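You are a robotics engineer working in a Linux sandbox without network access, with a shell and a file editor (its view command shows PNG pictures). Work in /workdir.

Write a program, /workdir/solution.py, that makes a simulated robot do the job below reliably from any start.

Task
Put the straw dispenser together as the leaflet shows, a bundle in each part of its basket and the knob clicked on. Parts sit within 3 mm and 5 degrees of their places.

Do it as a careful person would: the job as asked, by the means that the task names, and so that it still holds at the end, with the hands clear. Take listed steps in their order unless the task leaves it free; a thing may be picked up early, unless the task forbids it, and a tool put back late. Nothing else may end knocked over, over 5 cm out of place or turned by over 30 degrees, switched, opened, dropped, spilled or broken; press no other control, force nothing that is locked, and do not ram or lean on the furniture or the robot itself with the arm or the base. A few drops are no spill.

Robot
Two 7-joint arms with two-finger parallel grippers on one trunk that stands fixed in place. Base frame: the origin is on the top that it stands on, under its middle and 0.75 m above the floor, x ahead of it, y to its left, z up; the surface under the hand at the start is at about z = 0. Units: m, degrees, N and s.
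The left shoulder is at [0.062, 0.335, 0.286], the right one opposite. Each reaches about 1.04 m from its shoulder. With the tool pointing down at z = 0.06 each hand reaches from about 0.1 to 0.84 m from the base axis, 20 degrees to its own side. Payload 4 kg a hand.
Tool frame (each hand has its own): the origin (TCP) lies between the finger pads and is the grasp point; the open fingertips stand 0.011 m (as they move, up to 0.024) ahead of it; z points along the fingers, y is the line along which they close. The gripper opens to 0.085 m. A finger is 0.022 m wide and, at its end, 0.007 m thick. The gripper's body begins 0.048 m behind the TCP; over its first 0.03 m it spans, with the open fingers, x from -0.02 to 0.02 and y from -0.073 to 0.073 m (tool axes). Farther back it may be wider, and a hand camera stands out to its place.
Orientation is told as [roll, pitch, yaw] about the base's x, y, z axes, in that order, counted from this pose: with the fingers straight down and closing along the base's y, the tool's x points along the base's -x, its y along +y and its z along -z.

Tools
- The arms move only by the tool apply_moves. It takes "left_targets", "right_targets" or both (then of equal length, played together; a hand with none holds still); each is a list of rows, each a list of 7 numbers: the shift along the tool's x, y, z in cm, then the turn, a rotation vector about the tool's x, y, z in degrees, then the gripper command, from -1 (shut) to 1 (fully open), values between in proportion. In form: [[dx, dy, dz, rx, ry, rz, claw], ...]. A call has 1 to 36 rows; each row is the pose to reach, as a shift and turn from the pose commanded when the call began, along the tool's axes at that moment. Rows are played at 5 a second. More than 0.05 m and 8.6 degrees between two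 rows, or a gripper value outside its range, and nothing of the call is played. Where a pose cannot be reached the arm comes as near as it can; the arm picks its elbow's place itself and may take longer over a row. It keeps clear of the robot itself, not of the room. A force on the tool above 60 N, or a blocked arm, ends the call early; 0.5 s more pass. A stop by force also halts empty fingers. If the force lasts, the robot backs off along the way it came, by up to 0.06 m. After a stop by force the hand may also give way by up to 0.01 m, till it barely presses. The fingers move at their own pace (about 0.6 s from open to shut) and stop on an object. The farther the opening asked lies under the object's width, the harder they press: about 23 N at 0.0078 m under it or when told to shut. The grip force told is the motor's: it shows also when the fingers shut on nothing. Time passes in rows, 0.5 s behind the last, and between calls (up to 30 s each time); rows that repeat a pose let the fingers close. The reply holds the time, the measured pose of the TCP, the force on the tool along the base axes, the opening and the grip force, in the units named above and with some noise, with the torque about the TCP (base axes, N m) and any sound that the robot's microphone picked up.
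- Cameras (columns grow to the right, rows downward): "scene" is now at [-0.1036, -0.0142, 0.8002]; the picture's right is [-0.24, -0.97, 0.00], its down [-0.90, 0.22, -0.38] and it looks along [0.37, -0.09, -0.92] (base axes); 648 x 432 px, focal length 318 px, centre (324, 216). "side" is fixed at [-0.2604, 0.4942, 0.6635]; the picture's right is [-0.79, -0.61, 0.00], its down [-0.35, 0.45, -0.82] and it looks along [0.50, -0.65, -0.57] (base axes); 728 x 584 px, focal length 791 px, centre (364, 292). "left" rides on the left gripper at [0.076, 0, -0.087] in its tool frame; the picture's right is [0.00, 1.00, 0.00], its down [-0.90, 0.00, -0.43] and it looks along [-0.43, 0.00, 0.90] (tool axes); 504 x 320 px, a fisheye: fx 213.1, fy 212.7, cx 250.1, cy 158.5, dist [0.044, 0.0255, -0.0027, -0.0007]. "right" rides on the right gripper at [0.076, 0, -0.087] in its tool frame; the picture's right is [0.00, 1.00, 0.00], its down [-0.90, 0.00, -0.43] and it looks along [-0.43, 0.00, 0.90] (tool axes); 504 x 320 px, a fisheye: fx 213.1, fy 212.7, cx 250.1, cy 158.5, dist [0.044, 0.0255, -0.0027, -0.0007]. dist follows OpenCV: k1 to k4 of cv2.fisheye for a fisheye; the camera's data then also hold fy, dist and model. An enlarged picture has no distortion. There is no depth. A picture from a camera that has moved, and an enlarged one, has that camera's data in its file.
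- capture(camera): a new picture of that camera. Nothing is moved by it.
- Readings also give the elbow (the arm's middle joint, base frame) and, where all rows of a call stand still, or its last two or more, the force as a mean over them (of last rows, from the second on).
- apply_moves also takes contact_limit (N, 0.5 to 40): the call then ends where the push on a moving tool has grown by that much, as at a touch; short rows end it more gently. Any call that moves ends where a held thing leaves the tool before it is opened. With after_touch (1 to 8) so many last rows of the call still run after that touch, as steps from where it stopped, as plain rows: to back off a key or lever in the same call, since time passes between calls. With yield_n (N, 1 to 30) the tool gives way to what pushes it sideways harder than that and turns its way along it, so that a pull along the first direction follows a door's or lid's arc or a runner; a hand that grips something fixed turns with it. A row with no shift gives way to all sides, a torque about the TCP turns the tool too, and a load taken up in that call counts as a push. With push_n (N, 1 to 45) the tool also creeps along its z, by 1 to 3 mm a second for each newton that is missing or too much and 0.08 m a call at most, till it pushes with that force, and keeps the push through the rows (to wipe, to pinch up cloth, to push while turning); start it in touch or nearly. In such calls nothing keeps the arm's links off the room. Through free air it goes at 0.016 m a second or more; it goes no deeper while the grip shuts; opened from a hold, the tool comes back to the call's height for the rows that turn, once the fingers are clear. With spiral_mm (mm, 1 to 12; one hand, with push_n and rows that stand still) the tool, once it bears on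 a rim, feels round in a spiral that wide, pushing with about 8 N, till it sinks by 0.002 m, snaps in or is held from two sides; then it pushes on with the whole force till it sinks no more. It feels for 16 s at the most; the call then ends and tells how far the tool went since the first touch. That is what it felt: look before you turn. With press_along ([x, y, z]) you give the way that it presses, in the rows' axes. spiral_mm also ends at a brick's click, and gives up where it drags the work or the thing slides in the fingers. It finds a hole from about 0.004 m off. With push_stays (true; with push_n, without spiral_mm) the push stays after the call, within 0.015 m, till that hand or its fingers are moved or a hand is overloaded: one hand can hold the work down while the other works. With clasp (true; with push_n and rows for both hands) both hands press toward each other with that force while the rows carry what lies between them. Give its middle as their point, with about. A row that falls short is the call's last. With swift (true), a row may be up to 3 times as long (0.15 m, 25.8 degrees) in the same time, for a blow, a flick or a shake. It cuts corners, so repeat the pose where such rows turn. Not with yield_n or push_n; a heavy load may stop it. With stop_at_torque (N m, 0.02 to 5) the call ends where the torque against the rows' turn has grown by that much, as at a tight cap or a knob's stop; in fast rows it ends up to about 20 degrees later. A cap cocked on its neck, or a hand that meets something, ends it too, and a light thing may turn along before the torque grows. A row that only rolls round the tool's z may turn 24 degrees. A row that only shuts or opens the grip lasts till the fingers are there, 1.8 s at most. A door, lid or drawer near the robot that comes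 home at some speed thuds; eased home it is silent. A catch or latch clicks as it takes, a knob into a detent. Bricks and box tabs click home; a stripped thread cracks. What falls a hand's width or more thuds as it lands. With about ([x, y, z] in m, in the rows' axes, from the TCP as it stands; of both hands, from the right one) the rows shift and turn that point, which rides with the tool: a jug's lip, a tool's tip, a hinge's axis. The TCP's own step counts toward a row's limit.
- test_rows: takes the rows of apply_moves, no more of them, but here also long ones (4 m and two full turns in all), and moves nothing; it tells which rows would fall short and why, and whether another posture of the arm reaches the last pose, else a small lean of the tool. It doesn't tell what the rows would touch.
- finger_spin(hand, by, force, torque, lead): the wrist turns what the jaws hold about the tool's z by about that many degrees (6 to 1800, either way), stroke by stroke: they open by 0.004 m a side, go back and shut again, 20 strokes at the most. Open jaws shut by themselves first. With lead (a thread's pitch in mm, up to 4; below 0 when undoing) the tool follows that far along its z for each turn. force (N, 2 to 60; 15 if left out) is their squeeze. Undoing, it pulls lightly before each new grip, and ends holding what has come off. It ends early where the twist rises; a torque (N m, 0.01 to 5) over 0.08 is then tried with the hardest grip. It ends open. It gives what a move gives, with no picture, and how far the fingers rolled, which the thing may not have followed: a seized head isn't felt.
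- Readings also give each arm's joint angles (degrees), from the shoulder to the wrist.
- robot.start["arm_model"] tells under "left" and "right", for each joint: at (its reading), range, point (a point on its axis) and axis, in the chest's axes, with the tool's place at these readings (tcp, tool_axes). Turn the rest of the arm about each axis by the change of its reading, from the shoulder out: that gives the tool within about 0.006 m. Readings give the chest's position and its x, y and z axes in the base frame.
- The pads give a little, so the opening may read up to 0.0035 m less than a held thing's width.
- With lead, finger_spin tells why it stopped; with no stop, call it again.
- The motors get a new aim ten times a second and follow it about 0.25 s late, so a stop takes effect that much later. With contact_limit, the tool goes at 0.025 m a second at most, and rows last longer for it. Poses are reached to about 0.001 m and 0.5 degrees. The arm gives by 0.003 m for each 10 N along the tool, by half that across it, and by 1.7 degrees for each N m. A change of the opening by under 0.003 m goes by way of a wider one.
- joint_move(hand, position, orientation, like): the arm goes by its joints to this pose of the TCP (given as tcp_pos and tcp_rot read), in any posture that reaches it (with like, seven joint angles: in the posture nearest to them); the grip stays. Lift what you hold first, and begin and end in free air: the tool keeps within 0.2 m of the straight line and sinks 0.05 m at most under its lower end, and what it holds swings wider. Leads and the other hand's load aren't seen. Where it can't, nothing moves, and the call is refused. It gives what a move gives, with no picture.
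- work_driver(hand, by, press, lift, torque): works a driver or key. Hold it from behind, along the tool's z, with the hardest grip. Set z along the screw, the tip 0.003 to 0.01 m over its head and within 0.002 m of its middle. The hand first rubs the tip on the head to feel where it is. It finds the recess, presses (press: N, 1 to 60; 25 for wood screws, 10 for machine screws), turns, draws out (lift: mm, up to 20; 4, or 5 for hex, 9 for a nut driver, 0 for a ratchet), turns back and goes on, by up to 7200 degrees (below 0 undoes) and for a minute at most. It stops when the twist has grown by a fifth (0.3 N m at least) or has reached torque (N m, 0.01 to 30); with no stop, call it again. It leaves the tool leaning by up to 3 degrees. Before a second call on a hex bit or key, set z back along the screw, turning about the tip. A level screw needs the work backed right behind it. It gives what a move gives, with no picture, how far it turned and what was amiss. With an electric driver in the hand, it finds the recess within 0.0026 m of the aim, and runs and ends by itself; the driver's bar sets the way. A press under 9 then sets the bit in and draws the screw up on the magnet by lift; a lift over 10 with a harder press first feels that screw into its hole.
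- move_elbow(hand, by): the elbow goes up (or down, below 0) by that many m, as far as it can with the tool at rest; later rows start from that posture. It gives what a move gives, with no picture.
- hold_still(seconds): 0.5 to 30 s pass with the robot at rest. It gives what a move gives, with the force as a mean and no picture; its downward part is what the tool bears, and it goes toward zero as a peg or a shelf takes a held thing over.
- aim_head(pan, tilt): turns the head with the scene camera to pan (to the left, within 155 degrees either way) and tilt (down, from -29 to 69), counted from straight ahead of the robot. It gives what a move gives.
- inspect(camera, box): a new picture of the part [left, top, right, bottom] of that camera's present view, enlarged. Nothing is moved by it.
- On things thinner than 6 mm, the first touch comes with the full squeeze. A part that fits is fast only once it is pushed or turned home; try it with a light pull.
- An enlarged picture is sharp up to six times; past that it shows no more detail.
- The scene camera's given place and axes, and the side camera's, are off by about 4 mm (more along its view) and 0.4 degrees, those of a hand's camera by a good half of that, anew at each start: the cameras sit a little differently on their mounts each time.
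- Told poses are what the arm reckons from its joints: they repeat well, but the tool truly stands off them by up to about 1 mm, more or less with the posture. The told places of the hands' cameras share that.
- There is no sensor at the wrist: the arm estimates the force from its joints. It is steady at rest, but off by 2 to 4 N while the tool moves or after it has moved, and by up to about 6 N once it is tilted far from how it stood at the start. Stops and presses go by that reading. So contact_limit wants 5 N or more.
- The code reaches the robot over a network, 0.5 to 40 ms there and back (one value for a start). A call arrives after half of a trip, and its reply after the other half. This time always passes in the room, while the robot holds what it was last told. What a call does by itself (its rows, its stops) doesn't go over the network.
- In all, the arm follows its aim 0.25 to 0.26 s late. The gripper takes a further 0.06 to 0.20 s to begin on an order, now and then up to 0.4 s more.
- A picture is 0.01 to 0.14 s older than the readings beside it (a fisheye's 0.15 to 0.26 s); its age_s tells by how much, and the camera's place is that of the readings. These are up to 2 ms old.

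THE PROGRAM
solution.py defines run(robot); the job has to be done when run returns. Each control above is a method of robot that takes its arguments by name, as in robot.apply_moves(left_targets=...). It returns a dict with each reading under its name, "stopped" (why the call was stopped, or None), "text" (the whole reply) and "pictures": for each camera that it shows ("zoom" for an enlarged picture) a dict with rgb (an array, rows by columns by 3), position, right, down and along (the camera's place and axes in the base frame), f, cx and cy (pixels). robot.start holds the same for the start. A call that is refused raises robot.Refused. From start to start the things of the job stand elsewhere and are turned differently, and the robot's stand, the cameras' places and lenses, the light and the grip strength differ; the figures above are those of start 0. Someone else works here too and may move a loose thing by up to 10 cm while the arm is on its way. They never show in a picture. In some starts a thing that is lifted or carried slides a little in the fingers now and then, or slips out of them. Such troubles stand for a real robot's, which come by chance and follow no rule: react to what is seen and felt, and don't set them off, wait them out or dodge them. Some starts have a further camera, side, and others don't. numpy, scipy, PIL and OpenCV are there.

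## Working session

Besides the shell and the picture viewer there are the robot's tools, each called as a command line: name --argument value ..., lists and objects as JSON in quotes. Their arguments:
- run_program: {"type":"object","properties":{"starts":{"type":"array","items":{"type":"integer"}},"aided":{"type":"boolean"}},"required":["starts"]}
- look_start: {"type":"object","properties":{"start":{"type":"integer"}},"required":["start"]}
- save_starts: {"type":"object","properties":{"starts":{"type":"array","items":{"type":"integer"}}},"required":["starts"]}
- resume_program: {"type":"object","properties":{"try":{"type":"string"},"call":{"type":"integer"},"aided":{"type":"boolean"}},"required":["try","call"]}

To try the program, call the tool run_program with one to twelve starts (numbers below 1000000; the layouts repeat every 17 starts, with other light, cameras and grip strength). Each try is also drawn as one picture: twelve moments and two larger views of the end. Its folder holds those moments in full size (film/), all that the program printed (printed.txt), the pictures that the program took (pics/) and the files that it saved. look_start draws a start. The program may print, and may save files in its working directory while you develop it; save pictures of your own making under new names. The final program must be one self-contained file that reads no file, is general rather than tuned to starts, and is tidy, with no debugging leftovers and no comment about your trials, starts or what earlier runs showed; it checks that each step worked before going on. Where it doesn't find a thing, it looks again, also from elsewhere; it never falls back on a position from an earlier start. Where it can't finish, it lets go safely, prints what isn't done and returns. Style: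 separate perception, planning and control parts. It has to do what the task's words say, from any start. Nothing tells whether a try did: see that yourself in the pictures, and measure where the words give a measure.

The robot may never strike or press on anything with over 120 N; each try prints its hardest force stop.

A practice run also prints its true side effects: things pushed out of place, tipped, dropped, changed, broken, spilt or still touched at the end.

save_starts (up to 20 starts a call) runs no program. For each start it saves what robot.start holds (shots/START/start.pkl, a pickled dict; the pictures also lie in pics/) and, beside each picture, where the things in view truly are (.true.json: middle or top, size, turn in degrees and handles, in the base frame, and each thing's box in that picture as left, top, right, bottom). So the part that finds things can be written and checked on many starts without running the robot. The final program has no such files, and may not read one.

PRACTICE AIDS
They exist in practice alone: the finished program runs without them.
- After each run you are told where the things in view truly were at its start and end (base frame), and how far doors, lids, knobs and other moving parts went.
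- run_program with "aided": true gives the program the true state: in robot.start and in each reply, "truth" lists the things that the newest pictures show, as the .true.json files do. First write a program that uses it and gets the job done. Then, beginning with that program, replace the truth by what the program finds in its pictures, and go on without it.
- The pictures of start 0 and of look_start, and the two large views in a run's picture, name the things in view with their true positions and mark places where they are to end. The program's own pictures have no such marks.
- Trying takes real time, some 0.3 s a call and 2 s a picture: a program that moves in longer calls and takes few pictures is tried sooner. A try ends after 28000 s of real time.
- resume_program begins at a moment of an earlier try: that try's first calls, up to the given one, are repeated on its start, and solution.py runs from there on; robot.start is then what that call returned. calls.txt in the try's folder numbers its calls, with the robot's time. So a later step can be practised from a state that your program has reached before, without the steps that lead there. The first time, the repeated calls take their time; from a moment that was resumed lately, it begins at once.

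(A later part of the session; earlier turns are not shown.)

run_program --starts '[2551,2552,2554,2556,2558,2560,2563,2566]' --aided true

```text
start 2551: the program ran to its end; ended at 1339 s after 814 calls; force stops 0; side effects: none; picture: runs/028_start2551/film.png
truly, at the start (base frame, m): dispenser foot middle [0.302, -0.241, 0.011], turned 129.0 degrees; clear straw jar middle [0.245, 0.013, 0.067], turned -99.0 degrees; lift basket middle [0.238, -0.107, 0.076], turned 49.0 degrees; straw bundle middle [0.358, 0.165, 0.059], turned -90.0 degrees; straw bundle middle [0.358, 0.113, 0.059], turned -90.0 degrees; straw bundle middle [0.358, 0.061, 0.059], turned -90.0 degrees; domed lid middle [0.108, 0.146, 0.011], turned -166.0 degrees; lift knob middle [0.447, 0.155, 0.012], turned -149.0 degrees; standing paper napkin middle [0.349, -0.44, 0.09], its own corners [[0.348, -0.408, 0.04], [0.353, -0.472, 0.04], [0.355, -0.482, 0.138], [0.342, -0.398, 0.138]], 8% lying open; straw dispenser leaflet middle [0.521, -0.13, 0.133], turned -91.0 degrees; full napkin box middle [0.35, -0.44, 0.035], turned -82.0 degrees; straw board middle [0.31, 0.065, 0.02], turned -90.0 degrees; boxed napkin stack middle [0.35, -0.44, 0.022]; full napkin box base middle [0.35, -0.44, 0.007], turned -82.0 degrees; salt shaker middle [0.57, -0.4, 0.044], turned -90.0 degrees; napkin box base middle [0.489, 0.286, 0.007], turned -90.0 degrees
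truly, at the end (base frame, m): dispenser foot middle [0.302, -0.241, 0.011], turned 129.0 degrees; clear straw jar middle [0.302, -0.242, 0.067], turned -123.0 degrees; lift basket middle [0.303, -0.242, 0.088], turned 51.0 degrees; straw bundle middle [0.312, -0.25, 0.066], turned -104.0 degrees; straw bundle middle [0.304, -0.229, 0.066], turned -121.0 degrees; straw bundle middle [0.291, -0.245, 0.066], turned -48.0 degrees; domed lid middle [0.303, -0.242, 0.131], turned 120.0 degrees; lift knob middle [0.303, -0.242, 0.164], turned 71.0 degrees; standing paper napkin middle [0.349, -0.44, 0.09], its own corners [[0.348, -0.408, 0.04], [0.353, -0.472, 0.04], [0.355, -0.482, 0.138], [0.342, -0.398, 0.138]], 8% lying open; napkin wrapper middle [0.288, 0.538, 0.019]; napkin stack middle [0.285, 0.546, 0.017]; full napkin box middle [0.35, -0.44, 0.035], turned -82.0 degrees; boxed napkin stack middle [0.35, -0.44, 0.022]; open paper napkin middle [0.34, -0.68, 0.001], its own corners [[0.243, -0.568, 0.0], [0.228, -0.777, 0.0], [0.437, -0.792, 0.0], [0.452, -0.583, 0.0]], 100% lying open; full napkin box base middle [0.35, -0.44, 0.007], turned -82.0 degrees; spray bottle trigger middle [0.603, -0.794, 0.225], turned to -0.0 degrees (shut 0.0, open 20.0)
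truly, parts that move: spray bottle trigger turns from 0 (shut) to 20 (open) degrees: -0 at the start, -0 to -0 on the way, -0 at the end
jar: the jar slipped out of the fingers.
basket: the basket slipped out of the fingers.
bundle 1: the bundle 1 slipped out of the fingers.
bundle 2: it has been moved.
bundle 2: the bundle 2 slipped out of the fingers.
lid: the lid slipped out of the fingers.
knob: the knob slipped out of the fingers.
The dispenser is together.

start 2552: the program ran to its end; ended at 1297 s after 813 calls; force stops 0; side effects: none; picture: runs/028_start2552/film.png
truly, at the start (base frame, m): dispenser foot middle [0.192, -0.181, 0.011], turned -33.0 degrees; clear straw jar middle [0.359, -0.061, 0.059], turned 48.0 degrees; lift basket middle [0.267, 0.118, 0.084], turned 31.0 degrees; straw bundle middle [0.358, 0.265, 0.059], turned -90.0 degrees; straw bundle middle [0.358, 0.213, 0.059], turned -90.0 degrees; straw bundle middle [0.358, 0.161, 0.059], turned -90.0 degrees; domed lid middle [0.077, 0.21, 0.011], turned 134.0 degrees; lift knob middle [0.327, 0.343, 0.012], turned -144.0 degrees; napkin box base middle [0.487, 0.366, 0.007], turned -96.0 degrees; straw dispenser leaflet middle [0.577, 0.007, 0.133], turned -100.0 degrees; straw board middle [0.31, 0.165, 0.02], turned -90.0 degrees; standing paper napkin middle [0.349, -0.34, 0.09], its own corners [[0.348, -0.308, 0.04], [0.353, -0.372, 0.04], [0.355, -0.382, 0.138], [0.342, -0.298, 0.138]], 8% lying open; napkin box middle [0.641, 0.326, 0.03], turned -102.0 degrees; salt shaker middle [0.57, -0.3, 0.044], turned -90.0 degrees; full napkin box middle [0.35, -0.34, 0.035], turned -82.0 degrees; boxed napkin stack middle [0.35, -0.34, 0.022]
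truly, at the end (base frame, m): dispenser foot middle [0.192, -0.181, 0.011], turned -33.0 degrees; clear straw jar middle [0.192, -0.181, 0.067], turned -177.0 degrees; lift basket middle [0.192, -0.181, 0.088], turned 61.0 degrees; straw bundle middle [0.204, -0.187, 0.066], turned -134.0 degrees; straw bundle middle [0.191, -0.17, 0.066], turned 15.0 degrees; straw bundle middle [0.182, -0.188, 0.066], turned -102.0 degrees; domed lid middle [0.193, -0.181, 0.131], turned 53.0 degrees; lift knob middle [0.192, -0.181, 0.164], turned -55.0 degrees; standing paper napkin middle [0.35, -0.341, 0.09], its own corners [[0.348, -0.308, 0.04], [0.354, -0.372, 0.04], [0.356, -0.382, 0.138], [0.342, -0.299, 0.138]], 7% lying open; napkin wrapper middle [0.288, 0.638, 0.019]; open paper napkin middle [0.34, -0.58, 0.001], its own corners [[0.243, -0.468, 0.0], [0.228, -0.677, 0.0], [0.437, -0.692, 0.0], [0.452, -0.483, 0.0]], 100% lying open; spray bottle trigger middle [0.603, -0.694, 0.225], turned to -0.0 degrees (shut 0.0, open 20.0); napkin stack middle [0.285, 0.646, 0.017]; full napkin box middle [0.351, -0.34, 0.035], turned -82.0 degrees
truly, parts that move: spray bottle trigger turns from 0 (shut) to 20 (open) degrees: -0 at the start, -0 to -0 on the way, -0 at the end
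jar: the jar slipped out of the fingers.
basket: the basket slipped out of the fingers.
bundle 2: the bundle 2 slipped out of the fingers.
lid: the lid slipped out of the fingers.
lid: the lid slipped out of the fingers.
knob: the knob slipped out of the fingers.
The dispenser is together.

start 2554: the program ran to its end; ended at 1122 s after 690 calls; force stops 0; side effects: none; picture: runs/028_start2554/film.png
truly, at the start (base frame, m): dispenser foot middle [0.276, -0.185, 0.011], turned 168.0 degrees; clear straw jar middle [0.39, -0.114, 0.059], turned 91.0 degrees; lift basket middle [0.296, 0.126, 0.084], turned -146.0 degrees; straw bundle middle [0.357, 0.242, 0.059], turned -90.0 degrees; straw bundle middle [0.358, 0.19, 0.059], turned -90.0 degrees; straw bundle middle [0.358, 0.138, 0.059], turned -90.0 degrees; domed lid middle [0.164, 0.317, 0.011], turned -169.0 degrees; lift knob middle [0.225, 0.217, 0.02], turned 28.0 degrees; straw dispenser leaflet middle [0.55, 0.0, 0.133], turned -90.0 degrees; napkin box base middle [0.503, 0.34, 0.007], turned -94.0 degrees; straw board middle [0.31, 0.141, 0.02], turned -90.0 degrees; standing paper napkin middle [0.349, -0.34, 0.09], its own corners [[0.348, -0.308, 0.04], [0.353, -0.372, 0.04], [0.355, -0.382, 0.138], [0.342, -0.298, 0.138]], 8% lying open; napkin box middle [0.658, 0.304, 0.03], turned -101.0 degrees; full napkin box middle [0.35, -0.34, 0.035], turned -82.0 degrees; boxed napkin stack middle [0.35, -0.34, 0.022]; salt shaker middle [0.57, -0.3, 0.044], turned -90.0 degrees
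truly, at the end (base frame, m): dispenser foot middle [0.276, -0.185, 0.011], turned 168.0 degrees; clear straw jar middle [0.276, -0.186, 0.067], turned 77.0 degrees; lift basket middle [0.276, -0.185, 0.088], turned 178.0 degrees; straw bundle middle [0.287, -0.192, 0.066], turned 14.0 degrees; straw bundle middle [0.275, -0.172, 0.066], turned 15.0 degrees; straw bundle middle [0.265, -0.192, 0.066], turned 153.0 degrees; domed lid middle [0.276, -0.185, 0.131], turned 167.0 degrees; lift knob middle [0.276, -0.185, 0.164], turned -8.0 degrees; standing paper napkin middle [0.349, -0.34, 0.09], its own corners [[0.348, -0.308, 0.04], [0.353, -0.372, 0.04], [0.355, -0.382, 0.138], [0.342, -0.298, 0.138]], 8% lying open; napkin wrapper middle [0.288, 0.638, 0.019]; napkin stack middle [0.285, 0.646, 0.017]; open paper napkin middle [0.34, -0.58, 0.001], its own corners [[0.243, -0.468, 0.0], [0.228, -0.677, 0.0], [0.437, -0.692, 0.0], [0.452, -0.483, 0.0]], 100% lying open; spray bottle trigger middle [0.602, -0.695, 0.225], turned to -0.0 degrees (shut 0.0, open 20.0); full napkin box middle [0.35, -0.34, 0.035], turned -82.0 degrees
truly, parts that move: spray bottle trigger turns from 0 (shut) to 20 (open) degrees: -0 at the start, -0 to -0 on the way, -0 at the end
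jar: the jar slipped out of the fingers.
basket: the basket slipped out of the fingers.
bundle 1: the bundle 1 slipped out of the fingers.
bundle 2: the bundle 2 slipped out of the fingers.
lid: the lid slipped out of the fingers.
knob: the knob slipped out of the fingers.
The dispenser is together.

start 2556: the program ran to its end; ended at 1658 s after 959 calls; force stops 0; side effects: none; picture: runs/028_start2556/film.png
truly, at the start (base frame, m): dispenser foot middle [0.183, -0.117, 0.011], turned 5.0 degrees; clear straw jar middle [0.195, 0.025, 0.067], turned 178.0 degrees; lift basket middle [-0.001, -0.101, 0.076], turned 90.0 degrees; straw bundle middle [0.222, 0.202, 0.059], turned -90.0 degrees; straw bundle middle [0.222, 0.15, 0.059], turned -90.0 degrees; straw bundle middle [0.222, 0.098, 0.059], turned -90.0 degrees; domed lid middle [0.025, 0.147, 0.011], turned 140.0 degrees; lift knob middle [0.134, 0.235, 0.02], turned -106.0 degrees; straw dispenser leaflet middle [0.386, -0.069, 0.133], turned -89.0 degrees; salt shaker middle [0.42, -0.35, 0.044], turned -90.0 degrees; napkin box middle [0.476, 0.311, 0.03], turned -108.0 degrees; pepper shaker middle [0.43, -0.42, 0.044], turned -90.0 degrees; straw board middle [0.174, 0.102, 0.02], turned -90.0 degrees; napkin box base middle [0.327, 0.365, 0.007], turned -101.0 degrees; standing paper napkin middle [0.199, -0.39, 0.09], its own corners [[0.198, -0.358, 0.04], [0.203, -0.422, 0.04], [0.205, -0.432, 0.138], [0.192, -0.348, 0.138]], 8% lying open; full napkin box middle [0.2, -0.39, 0.035], turned -82.0 degrees
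truly, at the end (base frame, m): dispenser foot middle [0.183, -0.117, 0.011], turned 5.0 degrees; clear straw jar middle [0.183, -0.116, 0.067], turned -73.0 degrees; lift basket middle [0.184, -0.116, 0.088], turned 75.0 degrees; straw bundle middle [0.18, -0.105, 0.066], turned 30.0 degrees; straw bundle middle [0.176, -0.125, 0.066], turned -81.0 degrees; straw bundle middle [0.195, -0.12, 0.066], turned -10.0 degrees; domed lid middle [0.183, -0.116, 0.131], turned 102.0 degrees; lift knob middle [0.184, -0.116, 0.164], turned 151.0 degrees; spray bottle trigger middle [0.452, -0.745, 0.225], turned to -0.0 degrees (shut 0.0, open 20.0); standing paper napkin middle [0.2, -0.391, 0.09], its own corners [[0.198, -0.359, 0.04], [0.203, -0.423, 0.04], [0.206, -0.433, 0.138], [0.194, -0.349, 0.138]], 7% lying open; spray bottle middle [0.44, -0.71, 0.135], turned 110.0 degrees; full napkin box middle [0.2, -0.391, 0.035], turned -83.0 degrees; open paper napkin middle [0.19, -0.63, 0.001], its own corners [[0.093, -0.518, 0.0], [0.078, -0.727, 0.0], [0.287, -0.742, 0.0], [0.302, -0.533, 0.0]], 100% lying open; napkin wrapper middle [0.138, 0.588, 0.019]; sponge middle [0.41, -0.56, 0.016]; napkin stack middle [0.135, 0.596, 0.017]
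truly, parts that move: spray bottle trigger turns from 0 (shut) to 20 (open) degrees: -0 at the start, -0 to -0 on the way, -0 at the end
jar: the jar slipped out of the fingers.
basket: the basket slipped out of the fingers.
basket: the hand met something on its way.
bundle 1: the bundle 1 slipped out of the fingers.
bundle 2: the bundle 2 slipped out of the fingers.
bundle 2: the left arm did not get where it should (out of reach).
lid: the lid slipped out of the fingers.
knob: the knob slipped out of the fingers.
The dispenser is together.

start 2558: the program ran to its end; ended at 1139 s after 710 calls; force stops 0; side effects: sd basket was dropped, not set down; sd lid was dropped, not set down; picture: runs/028_start2558/film.png
truly, at the start (base frame, m): dispenser foot middle [0.268, -0.188, 0.011], turned -93.0 degrees; clear straw jar middle [0.267, -0.07, 0.059], turned -155.0 degrees; lift basket middle [0.134, 0.1, 0.076], turned 56.0 degrees; straw bundle middle [0.358, 0.265, 0.059], turned -90.0 degrees; straw bundle middle [0.358, 0.213, 0.059], turned -90.0 degrees; straw bundle middle [0.358, 0.161, 0.059], turned -90.0 degrees; domed lid middle [0.237, 0.266, 0.019], turned 155.0 degrees; lift knob middle [0.185, -0.096, 0.012], turned -133.0 degrees; napkin box base middle [0.465, 0.384, 0.007], turned -83.0 degrees; straw dispenser leaflet middle [0.534, -0.005, 0.133], turned -86.0 degrees; napkin box middle [0.624, 0.378, 0.03], turned -90.0 degrees; straw board middle [0.31, 0.165, 0.02], turned -90.0 degrees; standing paper napkin middle [0.349, -0.34, 0.09], its own corners [[0.348, -0.308, 0.04], [0.353, -0.372, 0.04], [0.355, -0.382, 0.138], [0.342, -0.298, 0.138]], 8% lying open; salt shaker middle [0.57, -0.3, 0.044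], turned -90.0 degrees; full napkin box middle [0.35, -0.34, 0.035], turned -82.0 degrees; boxed napkin stack middle [0.35, -0.34, 0.022]
truly, at the end (base frame, m): dispenser foot middle [0.268, -0.188, 0.011], turned -93.0 degrees; clear straw jar middle [0.268, -0.189, 0.067], turned 91.0 degrees; lift basket middle [0.267, -0.189, 0.088], turned 10.0 degrees; straw bundle middle [0.277, -0.181, 0.066], turned -135.0 degrees; straw bundle middle [0.254, -0.186, 0.066], turned -90.0 degrees; straw bundle middle [0.269, -0.201, 0.066], turned 0.0 degrees; domed lid middle [0.267, -0.189, 0.131], turned 115.0 degrees; lift knob middle [0.268, -0.189, 0.164], turned -61.0 degrees; standing paper napkin middle [0.349, -0.34, 0.09], its own corners [[0.348, -0.308, 0.04], [0.353, -0.372, 0.04], [0.355, -0.382, 0.138], [0.342, -0.298, 0.138]], 8% lying open; napkin wrapper middle [0.288, 0.638, 0.019]; spray bottle trigger middle [0.603, -0.694, 0.225], turned to -0.0 degrees (shut 0.0, open 20.0); open paper napkin middle [0.34, -0.58, 0.001], its own corners [[0.243, -0.468, 0.0], [0.228, -0.677, 0.0], [0.437, -0.692, 0.0], [0.452, -0.483, 0.0]], 100% lying open; napkin stack middle [0.285, 0.646, 0.017]; full napkin box middle [0.35, -0.34, 0.035], turned -82.0 degrees
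truly, parts that move: spray bottle trigger turns from 0 (shut) to 20 (open) degrees: -0 at the start, -0 to -0 on the way, -0 at the end
jar: the jar slipped out of the fingers.
basket: the basket slipped out of the fingers.
bundle 2: the bundle 2 slipped out of the fingers.
lid: the lid slipped out of the fingers.
knob: the knob slipped out of the fingers.
The dispenser is together.

start 2560: the program ran to its end; ended at 1347 s after 830 calls; force stops 0; side effects: sd lid was dropped, not set down; sd basket was dropped, not set down; picture: runs/028_start2560/film.png
truly, at the start (base frame, m): dispenser foot middle [0.233, -0.095, 0.011], turned 150.0 degrees; clear straw jar middle [0.323, -0.22, 0.059], turned 17.0 degrees; lift basket middle [0.288, 0.046, 0.084], turned -79.0 degrees; straw bundle middle [0.358, 0.265, 0.059], turned -90.0 degrees; straw bundle middle [0.358, 0.213, 0.059], turned -90.0 degrees; straw bundle middle [0.358, 0.161, 0.059], turned -90.0 degrees; domed lid middle [0.352, -0.041, 0.011], turned -171.0 degrees; lift knob middle [0.325, 0.342, 0.012], turned 159.0 degrees; straw dispenser leaflet middle [0.521, -0.029, 0.133], turned -91.0 degrees; standing paper napkin middle [0.349, -0.34, 0.09], its own corners [[0.348, -0.308, 0.04], [0.353, -0.372, 0.04], [0.355, -0.382, 0.138], [0.342, -0.298, 0.138]], 8% lying open; salt shaker middle [0.57, -0.3, 0.044], turned -90.0 degrees; full napkin box middle [0.35, -0.34, 0.035], turned -82.0 degrees; straw board middle [0.31, 0.165, 0.02], turned -90.0 degrees; boxed napkin stack middle [0.35, -0.34, 0.022]; full napkin box base middle [0.35, -0.34, 0.007], turned -82.0 degrees; pepper shaker middle [0.58, -0.37, 0.044], turned -90.0 degrees
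truly, at the end (base frame, m): dispenser foot middle [0.233, -0.095, 0.011], turned 150.0 degrees; clear straw jar middle [0.233, -0.095, 0.067], turned 13.0 degrees; lift basket middle [0.233, -0.095, 0.088], turned -76.0 degrees; straw bundle middle [0.243, -0.104, 0.066], turned 120.0 degrees; straw bundle middle [0.22, -0.098, 0.066], turned -75.0 degrees; straw bundle middle [0.236, -0.084, 0.066], turned -90.0 degrees; domed lid middle [0.233, -0.095, 0.131], turned -180.0 degrees; lift knob middle [0.233, -0.095, 0.164], turned 166.0 degrees; standing paper napkin middle [0.349, -0.34, 0.09], its own corners [[0.348, -0.308, 0.04], [0.353, -0.372, 0.04], [0.355, -0.382, 0.138], [0.342, -0.298, 0.138]], 8% lying open; napkin wrapper middle [0.288, 0.638, 0.019]; open paper napkin middle [0.34, -0.58, 0.001], its own corners [[0.243, -0.468, 0.0], [0.228, -0.677, 0.0], [0.437, -0.692, 0.0], [0.452, -0.483, 0.0]], 100% lying open; spray bottle trigger middle [0.603, -0.694, 0.225], turned to -0.0 degrees (shut 0.0, open 20.0); napkin stack middle [0.285, 0.646, 0.017]; full napkin box middle [0.35, -0.34, 0.035], turned -82.0 degrees; napkin box base middle [0.463, 0.418, 0.007], turned -103.0 degrees
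truly, parts that move: spray bottle trigger turns from 0 (shut) to 20 (open) degrees: -0 at the start, -0 to -0 on the way, -0 at the end
jar: the jar slipped out of the fingers.
basket: the basket slipped out of the fingers.
bundle 1: the bundle 1 slipped out of the fingers.
bundle 1: the right arm did not get where it should (out of reach).
While withdrawing: the right arm did not get where it should (out of reach).
bundle 2: the bundle 2 slipped out of the fingers.
lid: the lid slipped out of the fingers.
knob: the knob slipped out of the fingers.
The dispenser is together.

start 2563: the program ran to its end; ended at 1552 s after 930 calls; force stops 0; side effects: none; picture: runs/028_start2563/film.png
truly, at the start (base frame, m): dispenser foot middle [0.376, -0.207, 0.011], turned 179.0 degrees; clear straw jar middle [0.199, -0.111, 0.059], turned 101.0 degrees; lift basket middle [0.171, 0.084, 0.076], turned -165.0 degrees; straw bundle middle [0.358, 0.265, 0.059], turned -90.0 degrees; straw bundle middle [0.358, 0.213, 0.059], turned -90.0 degrees; straw bundle middle [0.358, 0.161, 0.059], turned -90.0 degrees; domed lid middle [0.242, 0.197, 0.019], turned -130.0 degrees; lift knob middle [0.231, 0.293, 0.02], turned 125.0 degrees; salt shaker middle [0.57, -0.3, 0.044], turned -90.0 degrees; standing paper napkin middle [0.349, -0.34, 0.09], its own corners [[0.348, -0.308, 0.04], [0.353, -0.372, 0.04], [0.355, -0.382, 0.138], [0.342, -0.298, 0.138]], 8% lying open; pepper shaker middle [0.58, -0.37, 0.044], turned -90.0 degrees; full napkin box middle [0.35, -0.34, 0.035], turned -82.0 degrees; straw dispenser leaflet middle [0.572, 0.028, 0.133], turned -95.0 degrees; napkin box base middle [0.459, 0.397, 0.007], turned -96.0 degrees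; boxed napkin stack middle [0.35, -0.34, 0.022]; napkin box middle [0.613, 0.357, 0.03], turned -102.0 degrees
truly, at the end (base frame, m): dispenser foot middle [0.376, -0.207, 0.011], turned 179.0 degrees; clear straw jar middle [0.376, -0.207, 0.067], turned -97.0 degrees; lift basket middle [0.377, -0.208, 0.088], turned 142.0 degrees; straw bundle middle [0.385, -0.197, 0.066], turned -137.0 degrees; straw bundle middle [0.38, -0.22, 0.066], turned 16.0 degrees; straw bundle middle [0.365, -0.206, 0.066], turned 97.0 degrees; domed lid middle [0.376, -0.208, 0.131], turned 175.0 degrees; lift knob middle [0.377, -0.208, 0.164], turned 76.0 degrees; standing paper napkin middle [0.349, -0.34, 0.09], its own corners [[0.348, -0.308, 0.04], [0.353, -0.372, 0.04], [0.355, -0.382, 0.138], [0.342, -0.298, 0.138]], 8% lying open; napkin wrapper middle [0.288, 0.638, 0.019]; open paper napkin middle [0.34, -0.58, 0.001], its own corners [[0.243, -0.468, 0.0], [0.228, -0.677, 0.0], [0.437, -0.692, 0.0], [0.452, -0.483, 0.0]], 100% lying open; spray bottle trigger middle [0.603, -0.694, 0.225], turned to -0.0 degrees (shut 0.0, open 20.0); napkin stack middle [0.285, 0.646, 0.017]; full napkin box middle [0.35, -0.34, 0.035], turned -82.0 degrees; napkin box base middle [0.459, 0.397, 0.007], turned -96.0 degrees
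truly, parts that move: spray bottle trigger turns from 0 (shut) to 20 (open) degrees: -0 at the start, -0 to -0 on the way, -0 at the end
jar: the jar slipped out of the fingers.
jar: the left hand finds no way to put it down.
While withdrawing: the left hand finds no way to put it down.
While withdrawing: the left arm did not get where it should (out of reach).
basket: the basket slipped out of the fingers.
bundle 2: the bundle 2 slipped out of the fingers.
bundle 3: the bundle 3 slipped out of the fingers.
lid: the lid slipped out of the fingers.
lid: the lid slipped out of the fingers.
knob: the knob slipped out of the fingers.
The dispenser is together.

start 2566: the program ran to its end; ended at 1671 s after 989 calls; force stops 0; side effects: sd jar was dropped, not set down; sd lid was dropped, not set down; picture: runs/028_start2566/film.png
truly, at the start (base frame, m): dispenser foot middle [0.235, -0.086, 0.011], turned 36.0 degrees; clear straw jar middle [0.111, 0.036, 0.059], turned 8.0 degrees; lift basket middle [0.128, 0.219, 0.076], turned -63.0 degrees; straw bundle middle [0.358, 0.265, 0.059], turned -90.0 degrees; straw bundle middle [0.358, 0.213, 0.059], turned -90.0 degrees; straw bundle middle [0.358, 0.161, 0.059], turned -90.0 degrees; domed lid middle [0.389, -0.075, 0.011], turned -34.0 degrees; lift knob middle [0.193, 0.293, 0.012], turned 134.0 degrees; straw dispenser leaflet middle [0.551, -0.01, 0.133], turned -89.0 degrees; standing paper napkin middle [0.349, -0.34, 0.09], its own corners [[0.348, -0.308, 0.04], [0.353, -0.372, 0.04], [0.355, -0.382, 0.138], [0.342, -0.298, 0.138]], 8% lying open; full napkin box middle [0.35, -0.34, 0.035], turned -82.0 degrees; salt shaker middle [0.57, -0.3, 0.044], turned -90.0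 degrees; boxed napkin stack middle [0.35, -0.34, 0.022]; full napkin box base middle [0.35, -0.34, 0.007], turned -82.0 degrees; napkin box base middle [0.437, 0.385, 0.007], turned -97.0 degrees; pepper shaker middle [0.58, -0.37, 0.044], turned -90.0 degrees
truly, at the end (base frame, m): dispenser foot middle [0.235, -0.086, 0.011], turned 36.0 degrees; clear straw jar middle [0.234, -0.086, 0.067], turned -123.0 degrees; lift basket middle [0.234, -0.086, 0.088], turned -91.0 degrees; straw bundle middle [0.221, -0.085, 0.066], turned -135.0 degrees; straw bundle middle [0.241, -0.097, 0.066], turned -48.0 degrees; straw bundle middle [0.241, -0.075, 0.066], turned 179.0 degrees; domed lid middle [0.234, -0.085, 0.131], turned -86.0 degrees; lift knob middle [0.234, -0.086, 0.164], turned 86.0 degrees; standing paper napkin middle [0.349, -0.34, 0.09], its own corners [[0.348, -0.308, 0.04], [0.353, -0.372, 0.04], [0.355, -0.382, 0.138], [0.342, -0.298, 0.138]], 8% lying open; napkin wrapper middle [0.288, 0.638, 0.019]; open paper napkin middle [0.34, -0.58, 0.001], its own corners [[0.243, -0.468, 0.0], [0.228, -0.677, 0.0], [0.437, -0.692, 0.0], [0.452, -0.483, 0.0]], 100% lying open; spray bottle trigger middle [0.602, -0.695, 0.225], turned to -0.0 degrees (shut 0.0, open 20.0); napkin stack middle [0.285, 0.646, 0.017]; napkin box base middle [0.437, 0.385, 0.007], turned -97.0 degrees; full napkin box middle [0.35, -0.34, 0.035], turned -82.0 degrees
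truly, parts that move: spray bottle trigger turns from 0 (shut) to 20 (open) degrees: -0 at the start, -0 to -0 on the way, -0 at the end
jar: the jar slipped out of the fingers.
jar: the left arm did not get where it should (out of reach).
While withdrawing: the left arm did not get where it should (out of reach).
basket: the basket slipped out of the fingers.
bundle 1: the bundle 1 slipped out of the fingers.
bundle 1: the bundle 1 slipped out of the fingers.
bundle 2: the bundle 2 slipped out of the fingers.
bundle 3: the bundle 3 slipped out of the fingers.
lid: the lid slipped out of the fingers.
knob: the knob slipped out of the fingers.
The dispenser is together.
```

```bash
cd /workdir; f() { echo "== $1"; grep -v "survey \(bundle\|lid\|knob\|foot\|basket\)" runs/028_start$1/log.txt | grep -B$3 -A$4 -m1 "$2" | cut -c1-200; }; f 2566 "PRINT jar: the left arm" 14 22; f 2563 "PRINT jar: the left hand finds" 14 22
```

```text
== 2566
 159  87  31  310     joint l [269.5 500.2 399.9] F [-0.5, 0.0, 0.7] w 85.0 q [-43, -6, -3, 95, 0, 91, -76] 
 173  96  71  370 survey jar [140.7 115.1 27.1] tilt 90.2 (err [-0.3 0.1 -0.9] tilt 90) 0.47
 208  99  72  407     elbow by 0.04 [0.1811, -0.179, 0.6598] [53, 28, -25, 96, 13, 59, 78] 
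 210 103  72  417 pin jar [141.5 114.9 27.0] tilt 90.1 (err [0.5 -0.1 -1.0] tilt 90) 0.55 2
 215 109  73  430 pin jar [141.3 114.9 27.0] tilt 90.1 (err [0.3 -0.1 -1.0] tilt 90) 0.54 4
 242 111  92  532     joint r [249.7 -580.2 400.4] F [0.6, 1.7, 2.2] w 0.0 q [-31, -1, 22, 90, 0, 90, 88] 
 242 112  93  533 plan jar left staged tilt 41 twist 131 slant 60 cost 0.11 to [253.0 -202.5 88.7]
 256 116  93  549     apply l [193.8 159.0 110.3] F [1.6, 0.5, 0.6] w 74.5 q [-9, 36, -29, 129, -17, 49, 97] 
 258 117  93  551     apply l [194.1 158.9 86.4] F [1.3, -0.7, 0.1] w 74.5 q [-8, 41, -29, 130, -16, 44, 98] 
 261 121  93  555 pick jar [140.0 115.9 28.7] tilt 90.1 (err [-1.0 0.9 0.7] tilt 90) 0.58 moved [-1.3 1.0 0.6]
 265 123  93  560     apply l [157.9 141.4 40.7] F [2.2, 0.5, 1.6] w 74.5 q [-4, 50, -30, 135, -18, 28, 99] 
 269 127  93  566 grip jar 56.2
 291 136  94  608 held jar [357.8 -180.5 102.1] tilt 22.1 (err [15.8 -7.5 39.1] tilt 10) 0.40 moved [-35.5 -0.3 36.7] 22.1
 293 137  94  611 FORCE left [-0.4, 3.5, 25.0] [301.4 -183.1 125.0]
 293 137  94  611 PRINT jar: the left arm did not get where it should (out of reach).
 295 139  94  616 FORCE left [0.6, -2.6, 16.9] [299.0 -181.1 124.9]
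 295 139  94  616 PRINT While withdrawing: the left arm did not get where it should (out of reach).
 296 140  94  618     apply l [299.3 -181.1 125.1] F [-0.8, -0.8, 1.6] w 56.2 q [77, 44, -11, 91, 56, 57, 58] stopped in row 3 (left hand): touch; the commanded pose now lies on the row's line, as far
 309 146  95  631     joint l [270.2 500.5 399.8] F [-1.5, -0.9, -1.1] w 84.6 q [-36, -6, 3, 95, 0, 91, 90] 
 328 162  95  660     joint l [269.9 500.1 399.8] F [0.4, -1.7, -0.8] w 84.6 q [-41, -6, -1, 95, 0, 91, -74] 
 343 171 129  736 survey jar [342.2 -168.0 59.2] tilt 0.2 (err [1.2 -0.0 0.2] tilt 0) 0.37
 377 172 129  772     joint r [250.0 -579.5 399.8] F [0.1, 1.7, 0.4] w 0.0 q [-24, -1, 29, 90, 0, 90, -90] 
 386 179 130  788 pin jar [340.5 -168.3 58.9] tilt 0.0 (err [-0.5 -0.3 -0.1] tilt 0) 0.60 2
 386 180 130  789 plan jar left direct tilt 0 twist 89 slant 0 cost 0.00 to [235.6 -86.2 119.4]
 390 183 130  794 sight_dispenser foot [235.0 -85.6 11.6] tilt 0.0 (err [-0.0 0.4 0.6] tilt 0) 0.74 moved [-0.1 -0.2 0.6]
 395 185 130  800     elbow by 0.07 [0.1939, 0.149, 0.641] [55, 33, -21, 86, 13, 63, -8] 
 400 187 130  807     apply l [340.4 -168.5 170.4] F [1.4, -0.3, 2.2] w 74.1 q [43, 47, -37, 69, 28, 72, 71] 
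 403 191 130  812 pick jar [339.6 -168.6 59.0] tilt 0.0 (err [-1.4 -0.6 0.0] tilt 0) 0.47 moved [-0.9 -0.3 0.0]
 407 193 130  817     apply l [339.1 -168.9 111.0] F [1.0, 0.5, -2.1] w 74.1 q [43, 51, -35, 74, 30, 64, 69] 
 412 197 130  823 grip jar 55.8
 413 199 130  827 held jar [339.5 -167.5 117.5] tilt 0.0 (err [-1.5 -0.5 -1.5] tilt 0) 0.51 moved [-0.8 0.2 1.2] 0.0
 416 202 131  833 dispenser_is_there foot [234.2 -86.2 10.7] tilt 0.0 (err [-0.8 -0.2 -0.3] tilt 0) 0.59 moved [-0.8 -0.5 -0.3]
 416 203 131  834 held jar [235.1 -86.3 101.0] tilt 0.2 (err [-0.9 -0.3 -1.0] tilt 0) 0.52 moved [-0.3 -0.5 0.0] 0.3
 422 207 131  845     apply l [234.0 -85.8 120.2] F [-0.4, 0.1, 2.0] w 55.8 q [43, 38, -37, 100, 28, 52, 58] stopped in row 12 (left hand): touch; the commanded pose now lies on the row's line, as fa
 428 215 131  856 pin jar [233.7 -86.0 66.6] tilt 0.0 (err [-0.3 -1.0 -0.4] tilt 0) 0.54 2
 430 218 132  860 sight_dispenser rim [233.8 -85.9 124.8] tilt 0.0 (err [-0.2 -0.9 57.8] tilt 0) 0.81 moved [-0.2 0.1 -0.2]
 430 218 132  860 CHECK jar True
== 2563
 182 102  60  354 stuck jar [370.5 -199.6 82.2] tilt 8.6 (err [149.5 -99.6 54.2] tilt 90) 0.22
 182 102  65  360 survey jar [220.9 -100.1 26.9] tilt 89.3 (err [-0.1 -0.1 -1.1] tilt 90) 0.51
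 217 108  66  396 pin jar [376.4 -207.0 73.0] tilt 2.5 (err [155.4 -107.0 45.0] tilt 90) 0.22 2
 217 108  66  396 CHECK jar False
 223 110  66  403     joint r [249.6 -580.2 400.5] F [1.4, 1.0, -0.8] w 85.3 q [-37, 0, 16, 90, 0, 91, -89] 
 234 118  67  419 pin jar [220.7 -99.4 27.0] tilt 90.0 (err [-0.3 0.6 -1.0] tilt 90) 0.62 2
 239 121  67  424     elbow by 0.07 [0.146, 0.264, 0.692] [41, 15, -38, 116, 12, 52, -16] 
 245 126  68  438 pin jar [220.6 -99.7 27.0] tilt 90.0 (err [-0.4 0.3 -1.0] tilt 90) 0.59 4
 245 127  79  487 plan jar left staged tilt 33 twist -113 slant 60 cost 0.00 to [270.0 81.0 53.2]
 268 130  79  498     apply l [198.5 -103.2 111.0] F [-0.1, -1.3, -0.7] w 73.6 q [90, 34, -5, 115, 58, 43, -101] 
 270 131  79  499     apply l [198.2 -102.2 86.5] F [0.0, -1.1, -0.5] w 73.6 q [91, 37, -3, 116, 61, 40, -105] 
 272 135  79  505 pick jar [221.0 -99.9 28.3] tilt 90.0 (err [-0.0 0.1 0.3] tilt 90) 0.50 moved [0.3 -0.2 0.2]
 277 137  79  510     apply l [230.6 -110.6 36.5] F [0.7, -0.7, 0.4] w 73.6 q [90, 44, 2, 115, 70, 34, -112] 
 281 141  79  515 grip jar 54.7
 283 142  79  519 PRINT jar: the left hand finds no way to put it down.
 283 142  80  521 PRINT While withdrawing: the left hand finds no way to put it down.
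 287 143  80  527     apply l [198.2 -103.8 36.7] F [-1.8, -0.4, -0.4] w 54.7 q [94, 44, 0, 116, 68, 36, -115] stopped in row 15 (left hand): touch; the commanded pose now lies on the row's line, as f
 292 147  80  533     apply l [140.5 -90.9 126.4] F [0.0, -1.3, 0.1] w 85.3 q [97, 32, -8, 114, 53, 49, -104] left hand out of reach, approached as far as the arm can: row 3 (row 3: the arm would meet
 292 147  80  533 PRINT While withdrawing: the left arm did not get where it should (out of reach).
 300 149  80  542     joint l [269.7 500.4 400.5] F [1.0, 0.0, -0.5] w 85.3 q [-37, -6, 2, 95, 0, 91, -43] 
 317 164  80  568     joint l [270.0 500.3 399.4] F [-1.4, -1.0, 0.1] w 85.3 q [-38, -6, 1, 95, 0, 91, 91] 
 332 173 117  676 survey jar [185.4 -98.1 27.1] tilt 90.1 (err [0.4 -0.1 -0.9] tilt 90) 0.51
 366 175 118  705     joint r [249.2 -580.0 400.5] F [2.5, 0.8, -0.6] w 85.3 q [-63, 0, -10, 89, 0, 91, 91] 
 374 182 119  718 pin jar [185.1 -97.8 27.2] tilt 90.0 (err [0.1 0.2 -0.8] tilt 90) 0.60 2
 380 188 119  728 pin jar [185.1 -97.9 27.2] tilt 89.9 (err [0.1 0.1 -0.8] tilt 90) 0.59 4
 402 190 134  775     joint l [270.0 499.8 400.5] F [0.5, -1.9, 0.7] w 85.3 q [-33, -6, 6, 95, 0, 91, 45] 
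 402 191 134  777 plan jar right staged tilt 33 twist 138 slant 60 cost 0.01 to [322.2 -85.5 70.2]
 407 193 134  783 ELBOW off right [-220.4 304.0 -171.1] [-0.1771, -0.0839, 0.5319]
 411 194 134  786     elbow by 0.17 [-0.0141, -0.364, 0.699] [20, -11, -40, 127, 13, 73, -43] 
 419 196 134  795     apply r [161.4 -60.8 110.3] F [0.2, -1.9, 1.3] w 74.1 q [66, 40, -31, 110, 33, 72, -150] 
 420 197 134  797     apply r [161.2 -60.5 87.1] F [0.9, -0.7, 3.0] w 74.1 q [67, 42, -30, 111, 35, 69, -152] 
 423 201 134  802 pick jar [185.3 -97.4 27.9] tilt 89.9 (err [0.3 0.6 -0.1] tilt 90) 0.54 moved [0.3 0.5 -0.2]
 428 203 134  807     apply r [178.2 -88.8 35.9] F [-0.4, 0.5, 3.1] w 74.1 q [66, 47, -26, 117, 41, 59, -156] 
 432 207 134  812 grip jar 55.6
 443 213 135  832     elbow by 0.05 [0.148, -0.0239, 0.5609] [75, 49, -14, 119, 64, 75, 7] 
 443 214 135  834 held jar [328.6 -89.9 94.8] tilt 0.3 (err [-1.4 1.1 0.8] tilt 0) 0.45 moved [0.3 0.0 -0.7] 0.0
 447 216 135  841     apply r [323.1 -85.6 70.5] F [0.8, 0.5, 3.9] w 55.6 q [76, 55, -13, 118, 66, 73, 3] stopped in row 9 (right hand): touch; the commanded pose now lies on the row's line, as fa
```

```bash
cd /workdir && f() { echo "== $1"; grep -v "survey \(lid\|knob\|foot\|jar\)" runs/028_start$1/log.txt | grep -B$3 -A$4 -m1 "$2" | cut -c1-200; }; f 2560 "PRINT bundle 1: the right arm" 12 14; f 2556 "PRINT bundle 2: the left arm" 10 6; f 2556 "PRINT basket: the hand met" 8 2; for r in 2558 2560 2566; do grep -E "INJECTED|thud" runs/028_start$r/log.txt | cut -c1-90; echo; done
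```

```text
== 2560
 622 348 282 1479     apply r [218.2 125.9 111.3] F [-1.3, 1.3, 0.7] w 28.4 q [-80, -44, -141, 91, -14, 56, -91] 
 624 349 282 1481     apply r [217.8 125.4 95.6] F [-2.1, 1.3, 0.6] w 28.4 q [-80, -45, -141, 92, -15, 54, -90] 
 625 351 282 1484 pick bundle [272.4 94.6 16.3] tilt 89.6 (err [0.4 0.6 0.3] tilt 90) 0.85 moved [0.4 0.3 0.1]
 629 353 282 1491     apply r [231.7 118.9 38.3] F [-1.7, 1.2, 0.2] w 28.4 q [-83, -50, -144, 94, -18, 46, -88] 
 633 357 282 1497 grip bundle 1 16.0
 635 359 282 1503 held bundle [259.8 101.6 74.3] tilt 90.6 (err [0.8 0.6 -0.7] tilt 90) 0.83 moved [0.3 -0.6 -0.8] 1.0
 644 364 282 1524 dispenser_is_there rim [235.0 -95.3 125.7] tilt 0.0 (err [2.0 -0.3 58.7] tilt 0) 0.25 moved [1.0 0.1 0.7]
 644 365 282 1526 held bundle [244.1 -104.2 235.0] tilt 0.3 (err [1.1 -0.2 -0.0] tilt 1) 0.77 moved [-0.2 0.6 -0.2] 0.1
 650 367 282 1537     apply r [227.4 -89.6 217.5] F [-4.4, 1.0, 3.5] w 16.0 q [-80, -48, -170, 105, 39, 93, 24] 
 654 368 282 1546     apply r [227.1 -88.5 167.8] F [-3.3, 1.2, 2.7] w 16.0 q [-82, -54, -172, 104, 38, 89, 19] 
 657 369 282 1551     apply r [227.0 -89.4 144.7] F [-4.2, 1.1, 4.1] w 16.0 q [-82, -57, -172, 104, 38, 87, 17] 
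 659 371 282 1555     apply r [206.9 -68.7 152.0] F [-4.9, -0.5, 3.1] w 28.0 q [-82, -57, -175, 99, 37, 92, 18] right hand out of reach, approached as far as the arm can: row 3 (row 3: the arm would m
 659 371 282 1555 PRINT bundle 1: the right arm did not get where it should (out of reach).
 661 373 282 1558     apply r [206.9 -68.6 152.1] F [-4.7, 0.0, 2.7] w 42.8 q [-82, -57, -175, 99, 37, 92, 18] right hand out of reach, approached as far as the arm can: row 1 (row 1: the arm would me
 661 373 282 1558 PRINT While withdrawing: the right arm did not get where it should (out of reach).
 672 375 282 1577     joint r [249.7 -580.0 399.9] F [-1.1, 0.7, -0.7] w 42.8 q [-86, 1, -33, 89, 0, 90, 79] 
 690 391 283 1614     joint l [270.1 500.3 400.4] F [0.5, -1.8, -0.8] w 0.0 q [-38, -6, 1, 95, 0, 91, 91] 
 698 395 283 1630 ELBOW off right [-119.3 211.8 -78.4] [-0.0449, -0.1079, 0.6279]
 701 396 283 1633     elbow by 0.08 [0.0301, -0.2749, 0.7022] [-75, -8, -114, 98, -7, 79, 63] 
 710 401 283 1652     elbow by 0.06 [0.0281, -0.268, 0.7012] [-74, -8, -112, 98, -8, 79, -85] 
 710 402 290 1662 survey basket [233.8 -95.4 88.0] tilt 0.0 (err [0.8 -0.4 0.0] tilt 0) 0.39
 710 402 290 1662 survey bundle [359.7 212.8 58.5] tilt 3.9 (err [1.7 -0.2 -0.5] tilt 0) 0.38
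 710 402 290 1662 survey bundle [358.0 161.1 58.7] tilt 1.0 (err [0.0 0.1 -0.3] tilt 0) 0.37
 720 405 290 1677 sight_dispenser rim [234.3 -94.8 125.0] tilt 0.0 (err [1.3 0.2 58.0] tilt 0) 0.77 moved [-0.3 0.1 -0.0]
 720 405 290 1677 dividers 15 0.82 [15.0]
 720 405 290 1677 ends [0.7 -0.3 3.0] 0.62
 720 405 290 1677 CHECK bundle 1 True
== 2556
1128 611 297 2182 pick bundle [250.5 -116.3 8.3] tilt 90.8 (err [0.5 -0.3 0.3] tilt 90) 0.71 moved [-0.6 -1.0 -0.3]
1132 613 297 2187     apply l [250.0 -164.4 28.9] F [-0.3, -1.6, 1.3] w 28.0 q [60, 61, -26, 68, 28, 74, 1] 
1136 617 297 2193 grip bundle 2 16.0
1138 619 297 2197 held bundle [250.6 -132.9 64.6] tilt 89.3 (err [0.6 -0.9 -0.4] tilt 90) 0.57 moved [1.0 -0.1 1.9] 1.5
1148 624 297 2216 dispenser_is_there rim [185.3 -117.2 125.3] tilt 0.0 (err [2.3 -1.2 58.3] tilt 0) 0.30 moved [1.1 -1.8 0.3]
1148 625 297 2217 held bundle [197.1 -118.7 235.1] tilt 0.2 (err [1.1 1.3 1.1] tilt 1) 0.57 moved [0.4 -0.8 0.3] 0.1
1154 628 297 2227     apply l [175.0 -120.4 217.9] F [0.8, -2.7, 0.6] w 16.0 q [94, 52, -29, 98, 74, 105, -157] 
1159 629 297 2235     apply l [175.0 -120.1 168.9] F [-1.0, -2.7, 0.2] w 16.0 q [96, 57, -25, 98, 74, 101, -161] 
1161 630 297 2239     apply l [175.2 -119.8 146.4] F [0.2, -2.3, 1.0] w 16.0 q [97, 60, -24, 98, 75, 100, -164] 
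1165 634 298 2245     apply l [117.8 -118.8 208.2] F [0.2, -3.4, 0.0] w 27.7 q [94, 59, -41, 93, 75, 117, -161] left hand out of reach, approached as far as the arm can: row 3 (row 3: the arm would me
1165 634 298 2245 PRINT bundle 2: the left arm did not get where it should (out of reach).
1173 636 298 2254     joint l [269.7 500.1 400.2] F [0.9, -0.2, -0.4] w 28.0 q [-35, -6, 4, 95, 0, 91, -90] 
1190 651 298 2282     joint l [269.7 500.4 400.0] F [-0.4, -2.1, 0.4] w 27.7 q [-36, -6, 3, 95, 0, 91, 90] 
1206 660 305 2312 survey basket [184.1 -117.4 88.0] tilt 0.0 (err [0.1 -1.4 0.0] tilt 0) 0.31
1206 660 305 2312 survey bundle [222.5 202.1 57.4] tilt 0.3 (err [0.5 0.1 -1.6] tilt 0) 0.38
1217 661 305 2324     joint r [249.8 -579.8 400.4] F [1.5, -0.9, -0.3] w 0.0 q [-35, -1, 18, 90, 0, 90, -90] 
1223 665 306 2333 sight_dispenser rim [183.3 -116.4 123.9] tilt 0.0 (err [0.3 -0.4 56.9] tilt 0) 0.70 moved [-0.4 0.1 -1.1]
== 2556
 519 286 192 1117 survey bundle [222.5 150.2 57.8] tilt 0.8 (err [0.5 0.2 -1.2] tilt 0) 0.44
 519 286 192 1117 survey bundle [222.3 202.3 58.0] tilt 0.6 (err [0.3 0.3 -1.0] tilt 0) 0.41
 555 293 193 1169 pin basket [268.7 -337.0 23.3] tilt 89.9 (err [-0.3 -0.0 -1.7] tilt 90) 0.46 2
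 555 294 204 1196 plan basket right staged tilt 21 twist -58 slant 105 cost 10.57 to [164.8 120.0 51.5]
 575 296 204 1208     apply r [269.6 -298.2 112.5] F [-0.4, 1.7, 2.4] w 34.4 q [-2, 25, -41, 134, 38, 52, 53] 
 576 297 204 1210     apply r [270.3 -298.5 100.8] F [-0.3, 0.3, 2.6] w 34.4 q [0, 27, -40, 134, 40, 50, 51] 
 579 301 204 1216 pick basket [269.5 -337.3 24.7] tilt 89.9 (err [0.5 -0.3 -0.3] tilt 90) 0.47 moved [0.8 -0.2 0.0]
 582 303 204 1221     apply r [268.8 -306.3 80.5] F [-0.4, 1.0, 2.4] w 34.7 q [2, 30, -36, 137, 45, 46, 46] stopped in row 6 (right hand): touch; the commanded pose now lies on the row's line, as fa
 582 303 204 1221 PRINT basket: the hand met something on its way.
 590 307 205 1232     joint r [249.4 -580.4 399.9] F [0.1, 0.3, 0.4] w 49.6 q [-53, 0, 0, 90, 0, 91, 91] 
 614 325 205 1283     joint l [269.6 500.5 400.4] F [0.1, -1.5, 1.0] w 0.0 q [-38, -6, 1, 95, 0, 91, -90] 
 137  72  56  354 INJECTED drop at [267.4 -129.1 171.6]
 391 225 108  835 INJECTED drop at [146.8 71.5 293.3]
 629 377 132 1244 INJECTED drop at [293.1 -102.7 298.3]
 877 519 169 1711 INJECTED drop at [260.1 -88.8 187.7]
1020 624 177 1946 INJECTED drop at [265.9 -189.1 212.3]

 138  71  54  327 INJECTED drop at [233.6 -96.1 172.1]
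 299 162 224  865 INJECTED drop at [289.4 46.0 293.2]
 459 268 239 1141 INJECTED drop at [357.5 265.5 276.1]
 800 460 298 1831 INJECTED drop at [357.1 212.9 205.8]
1001 595 310 2171 INJECTED drop at [324.2 -54.1 210.4]
1212 736 320 2476 INJECTED drop at [251.8 -11.9 215.6]

 127  68  31  266 INJECTED drop at [112.0 36.4 221.1]
 474 249 134  921 INJECTED drop at [128.7 218.8 229.7]
 647 362 153 1235 INJECTED drop at [251.4 -43.3 298.6]
 954 541 216 1836 INJECTED drop at [358.2 160.8 229.5]
1143 650 235 2133     apply r [258.2 -52.3 298.6] F [-1.1, 0.6, 0.0] w 0.0 q [-6, 20, -78,
1379 786 262 2457 INJECTED drop at [333.1 -78.5 161.9]
1547 903 271 2682 INJECTED drop at [222.0 34.1 108.8]
```

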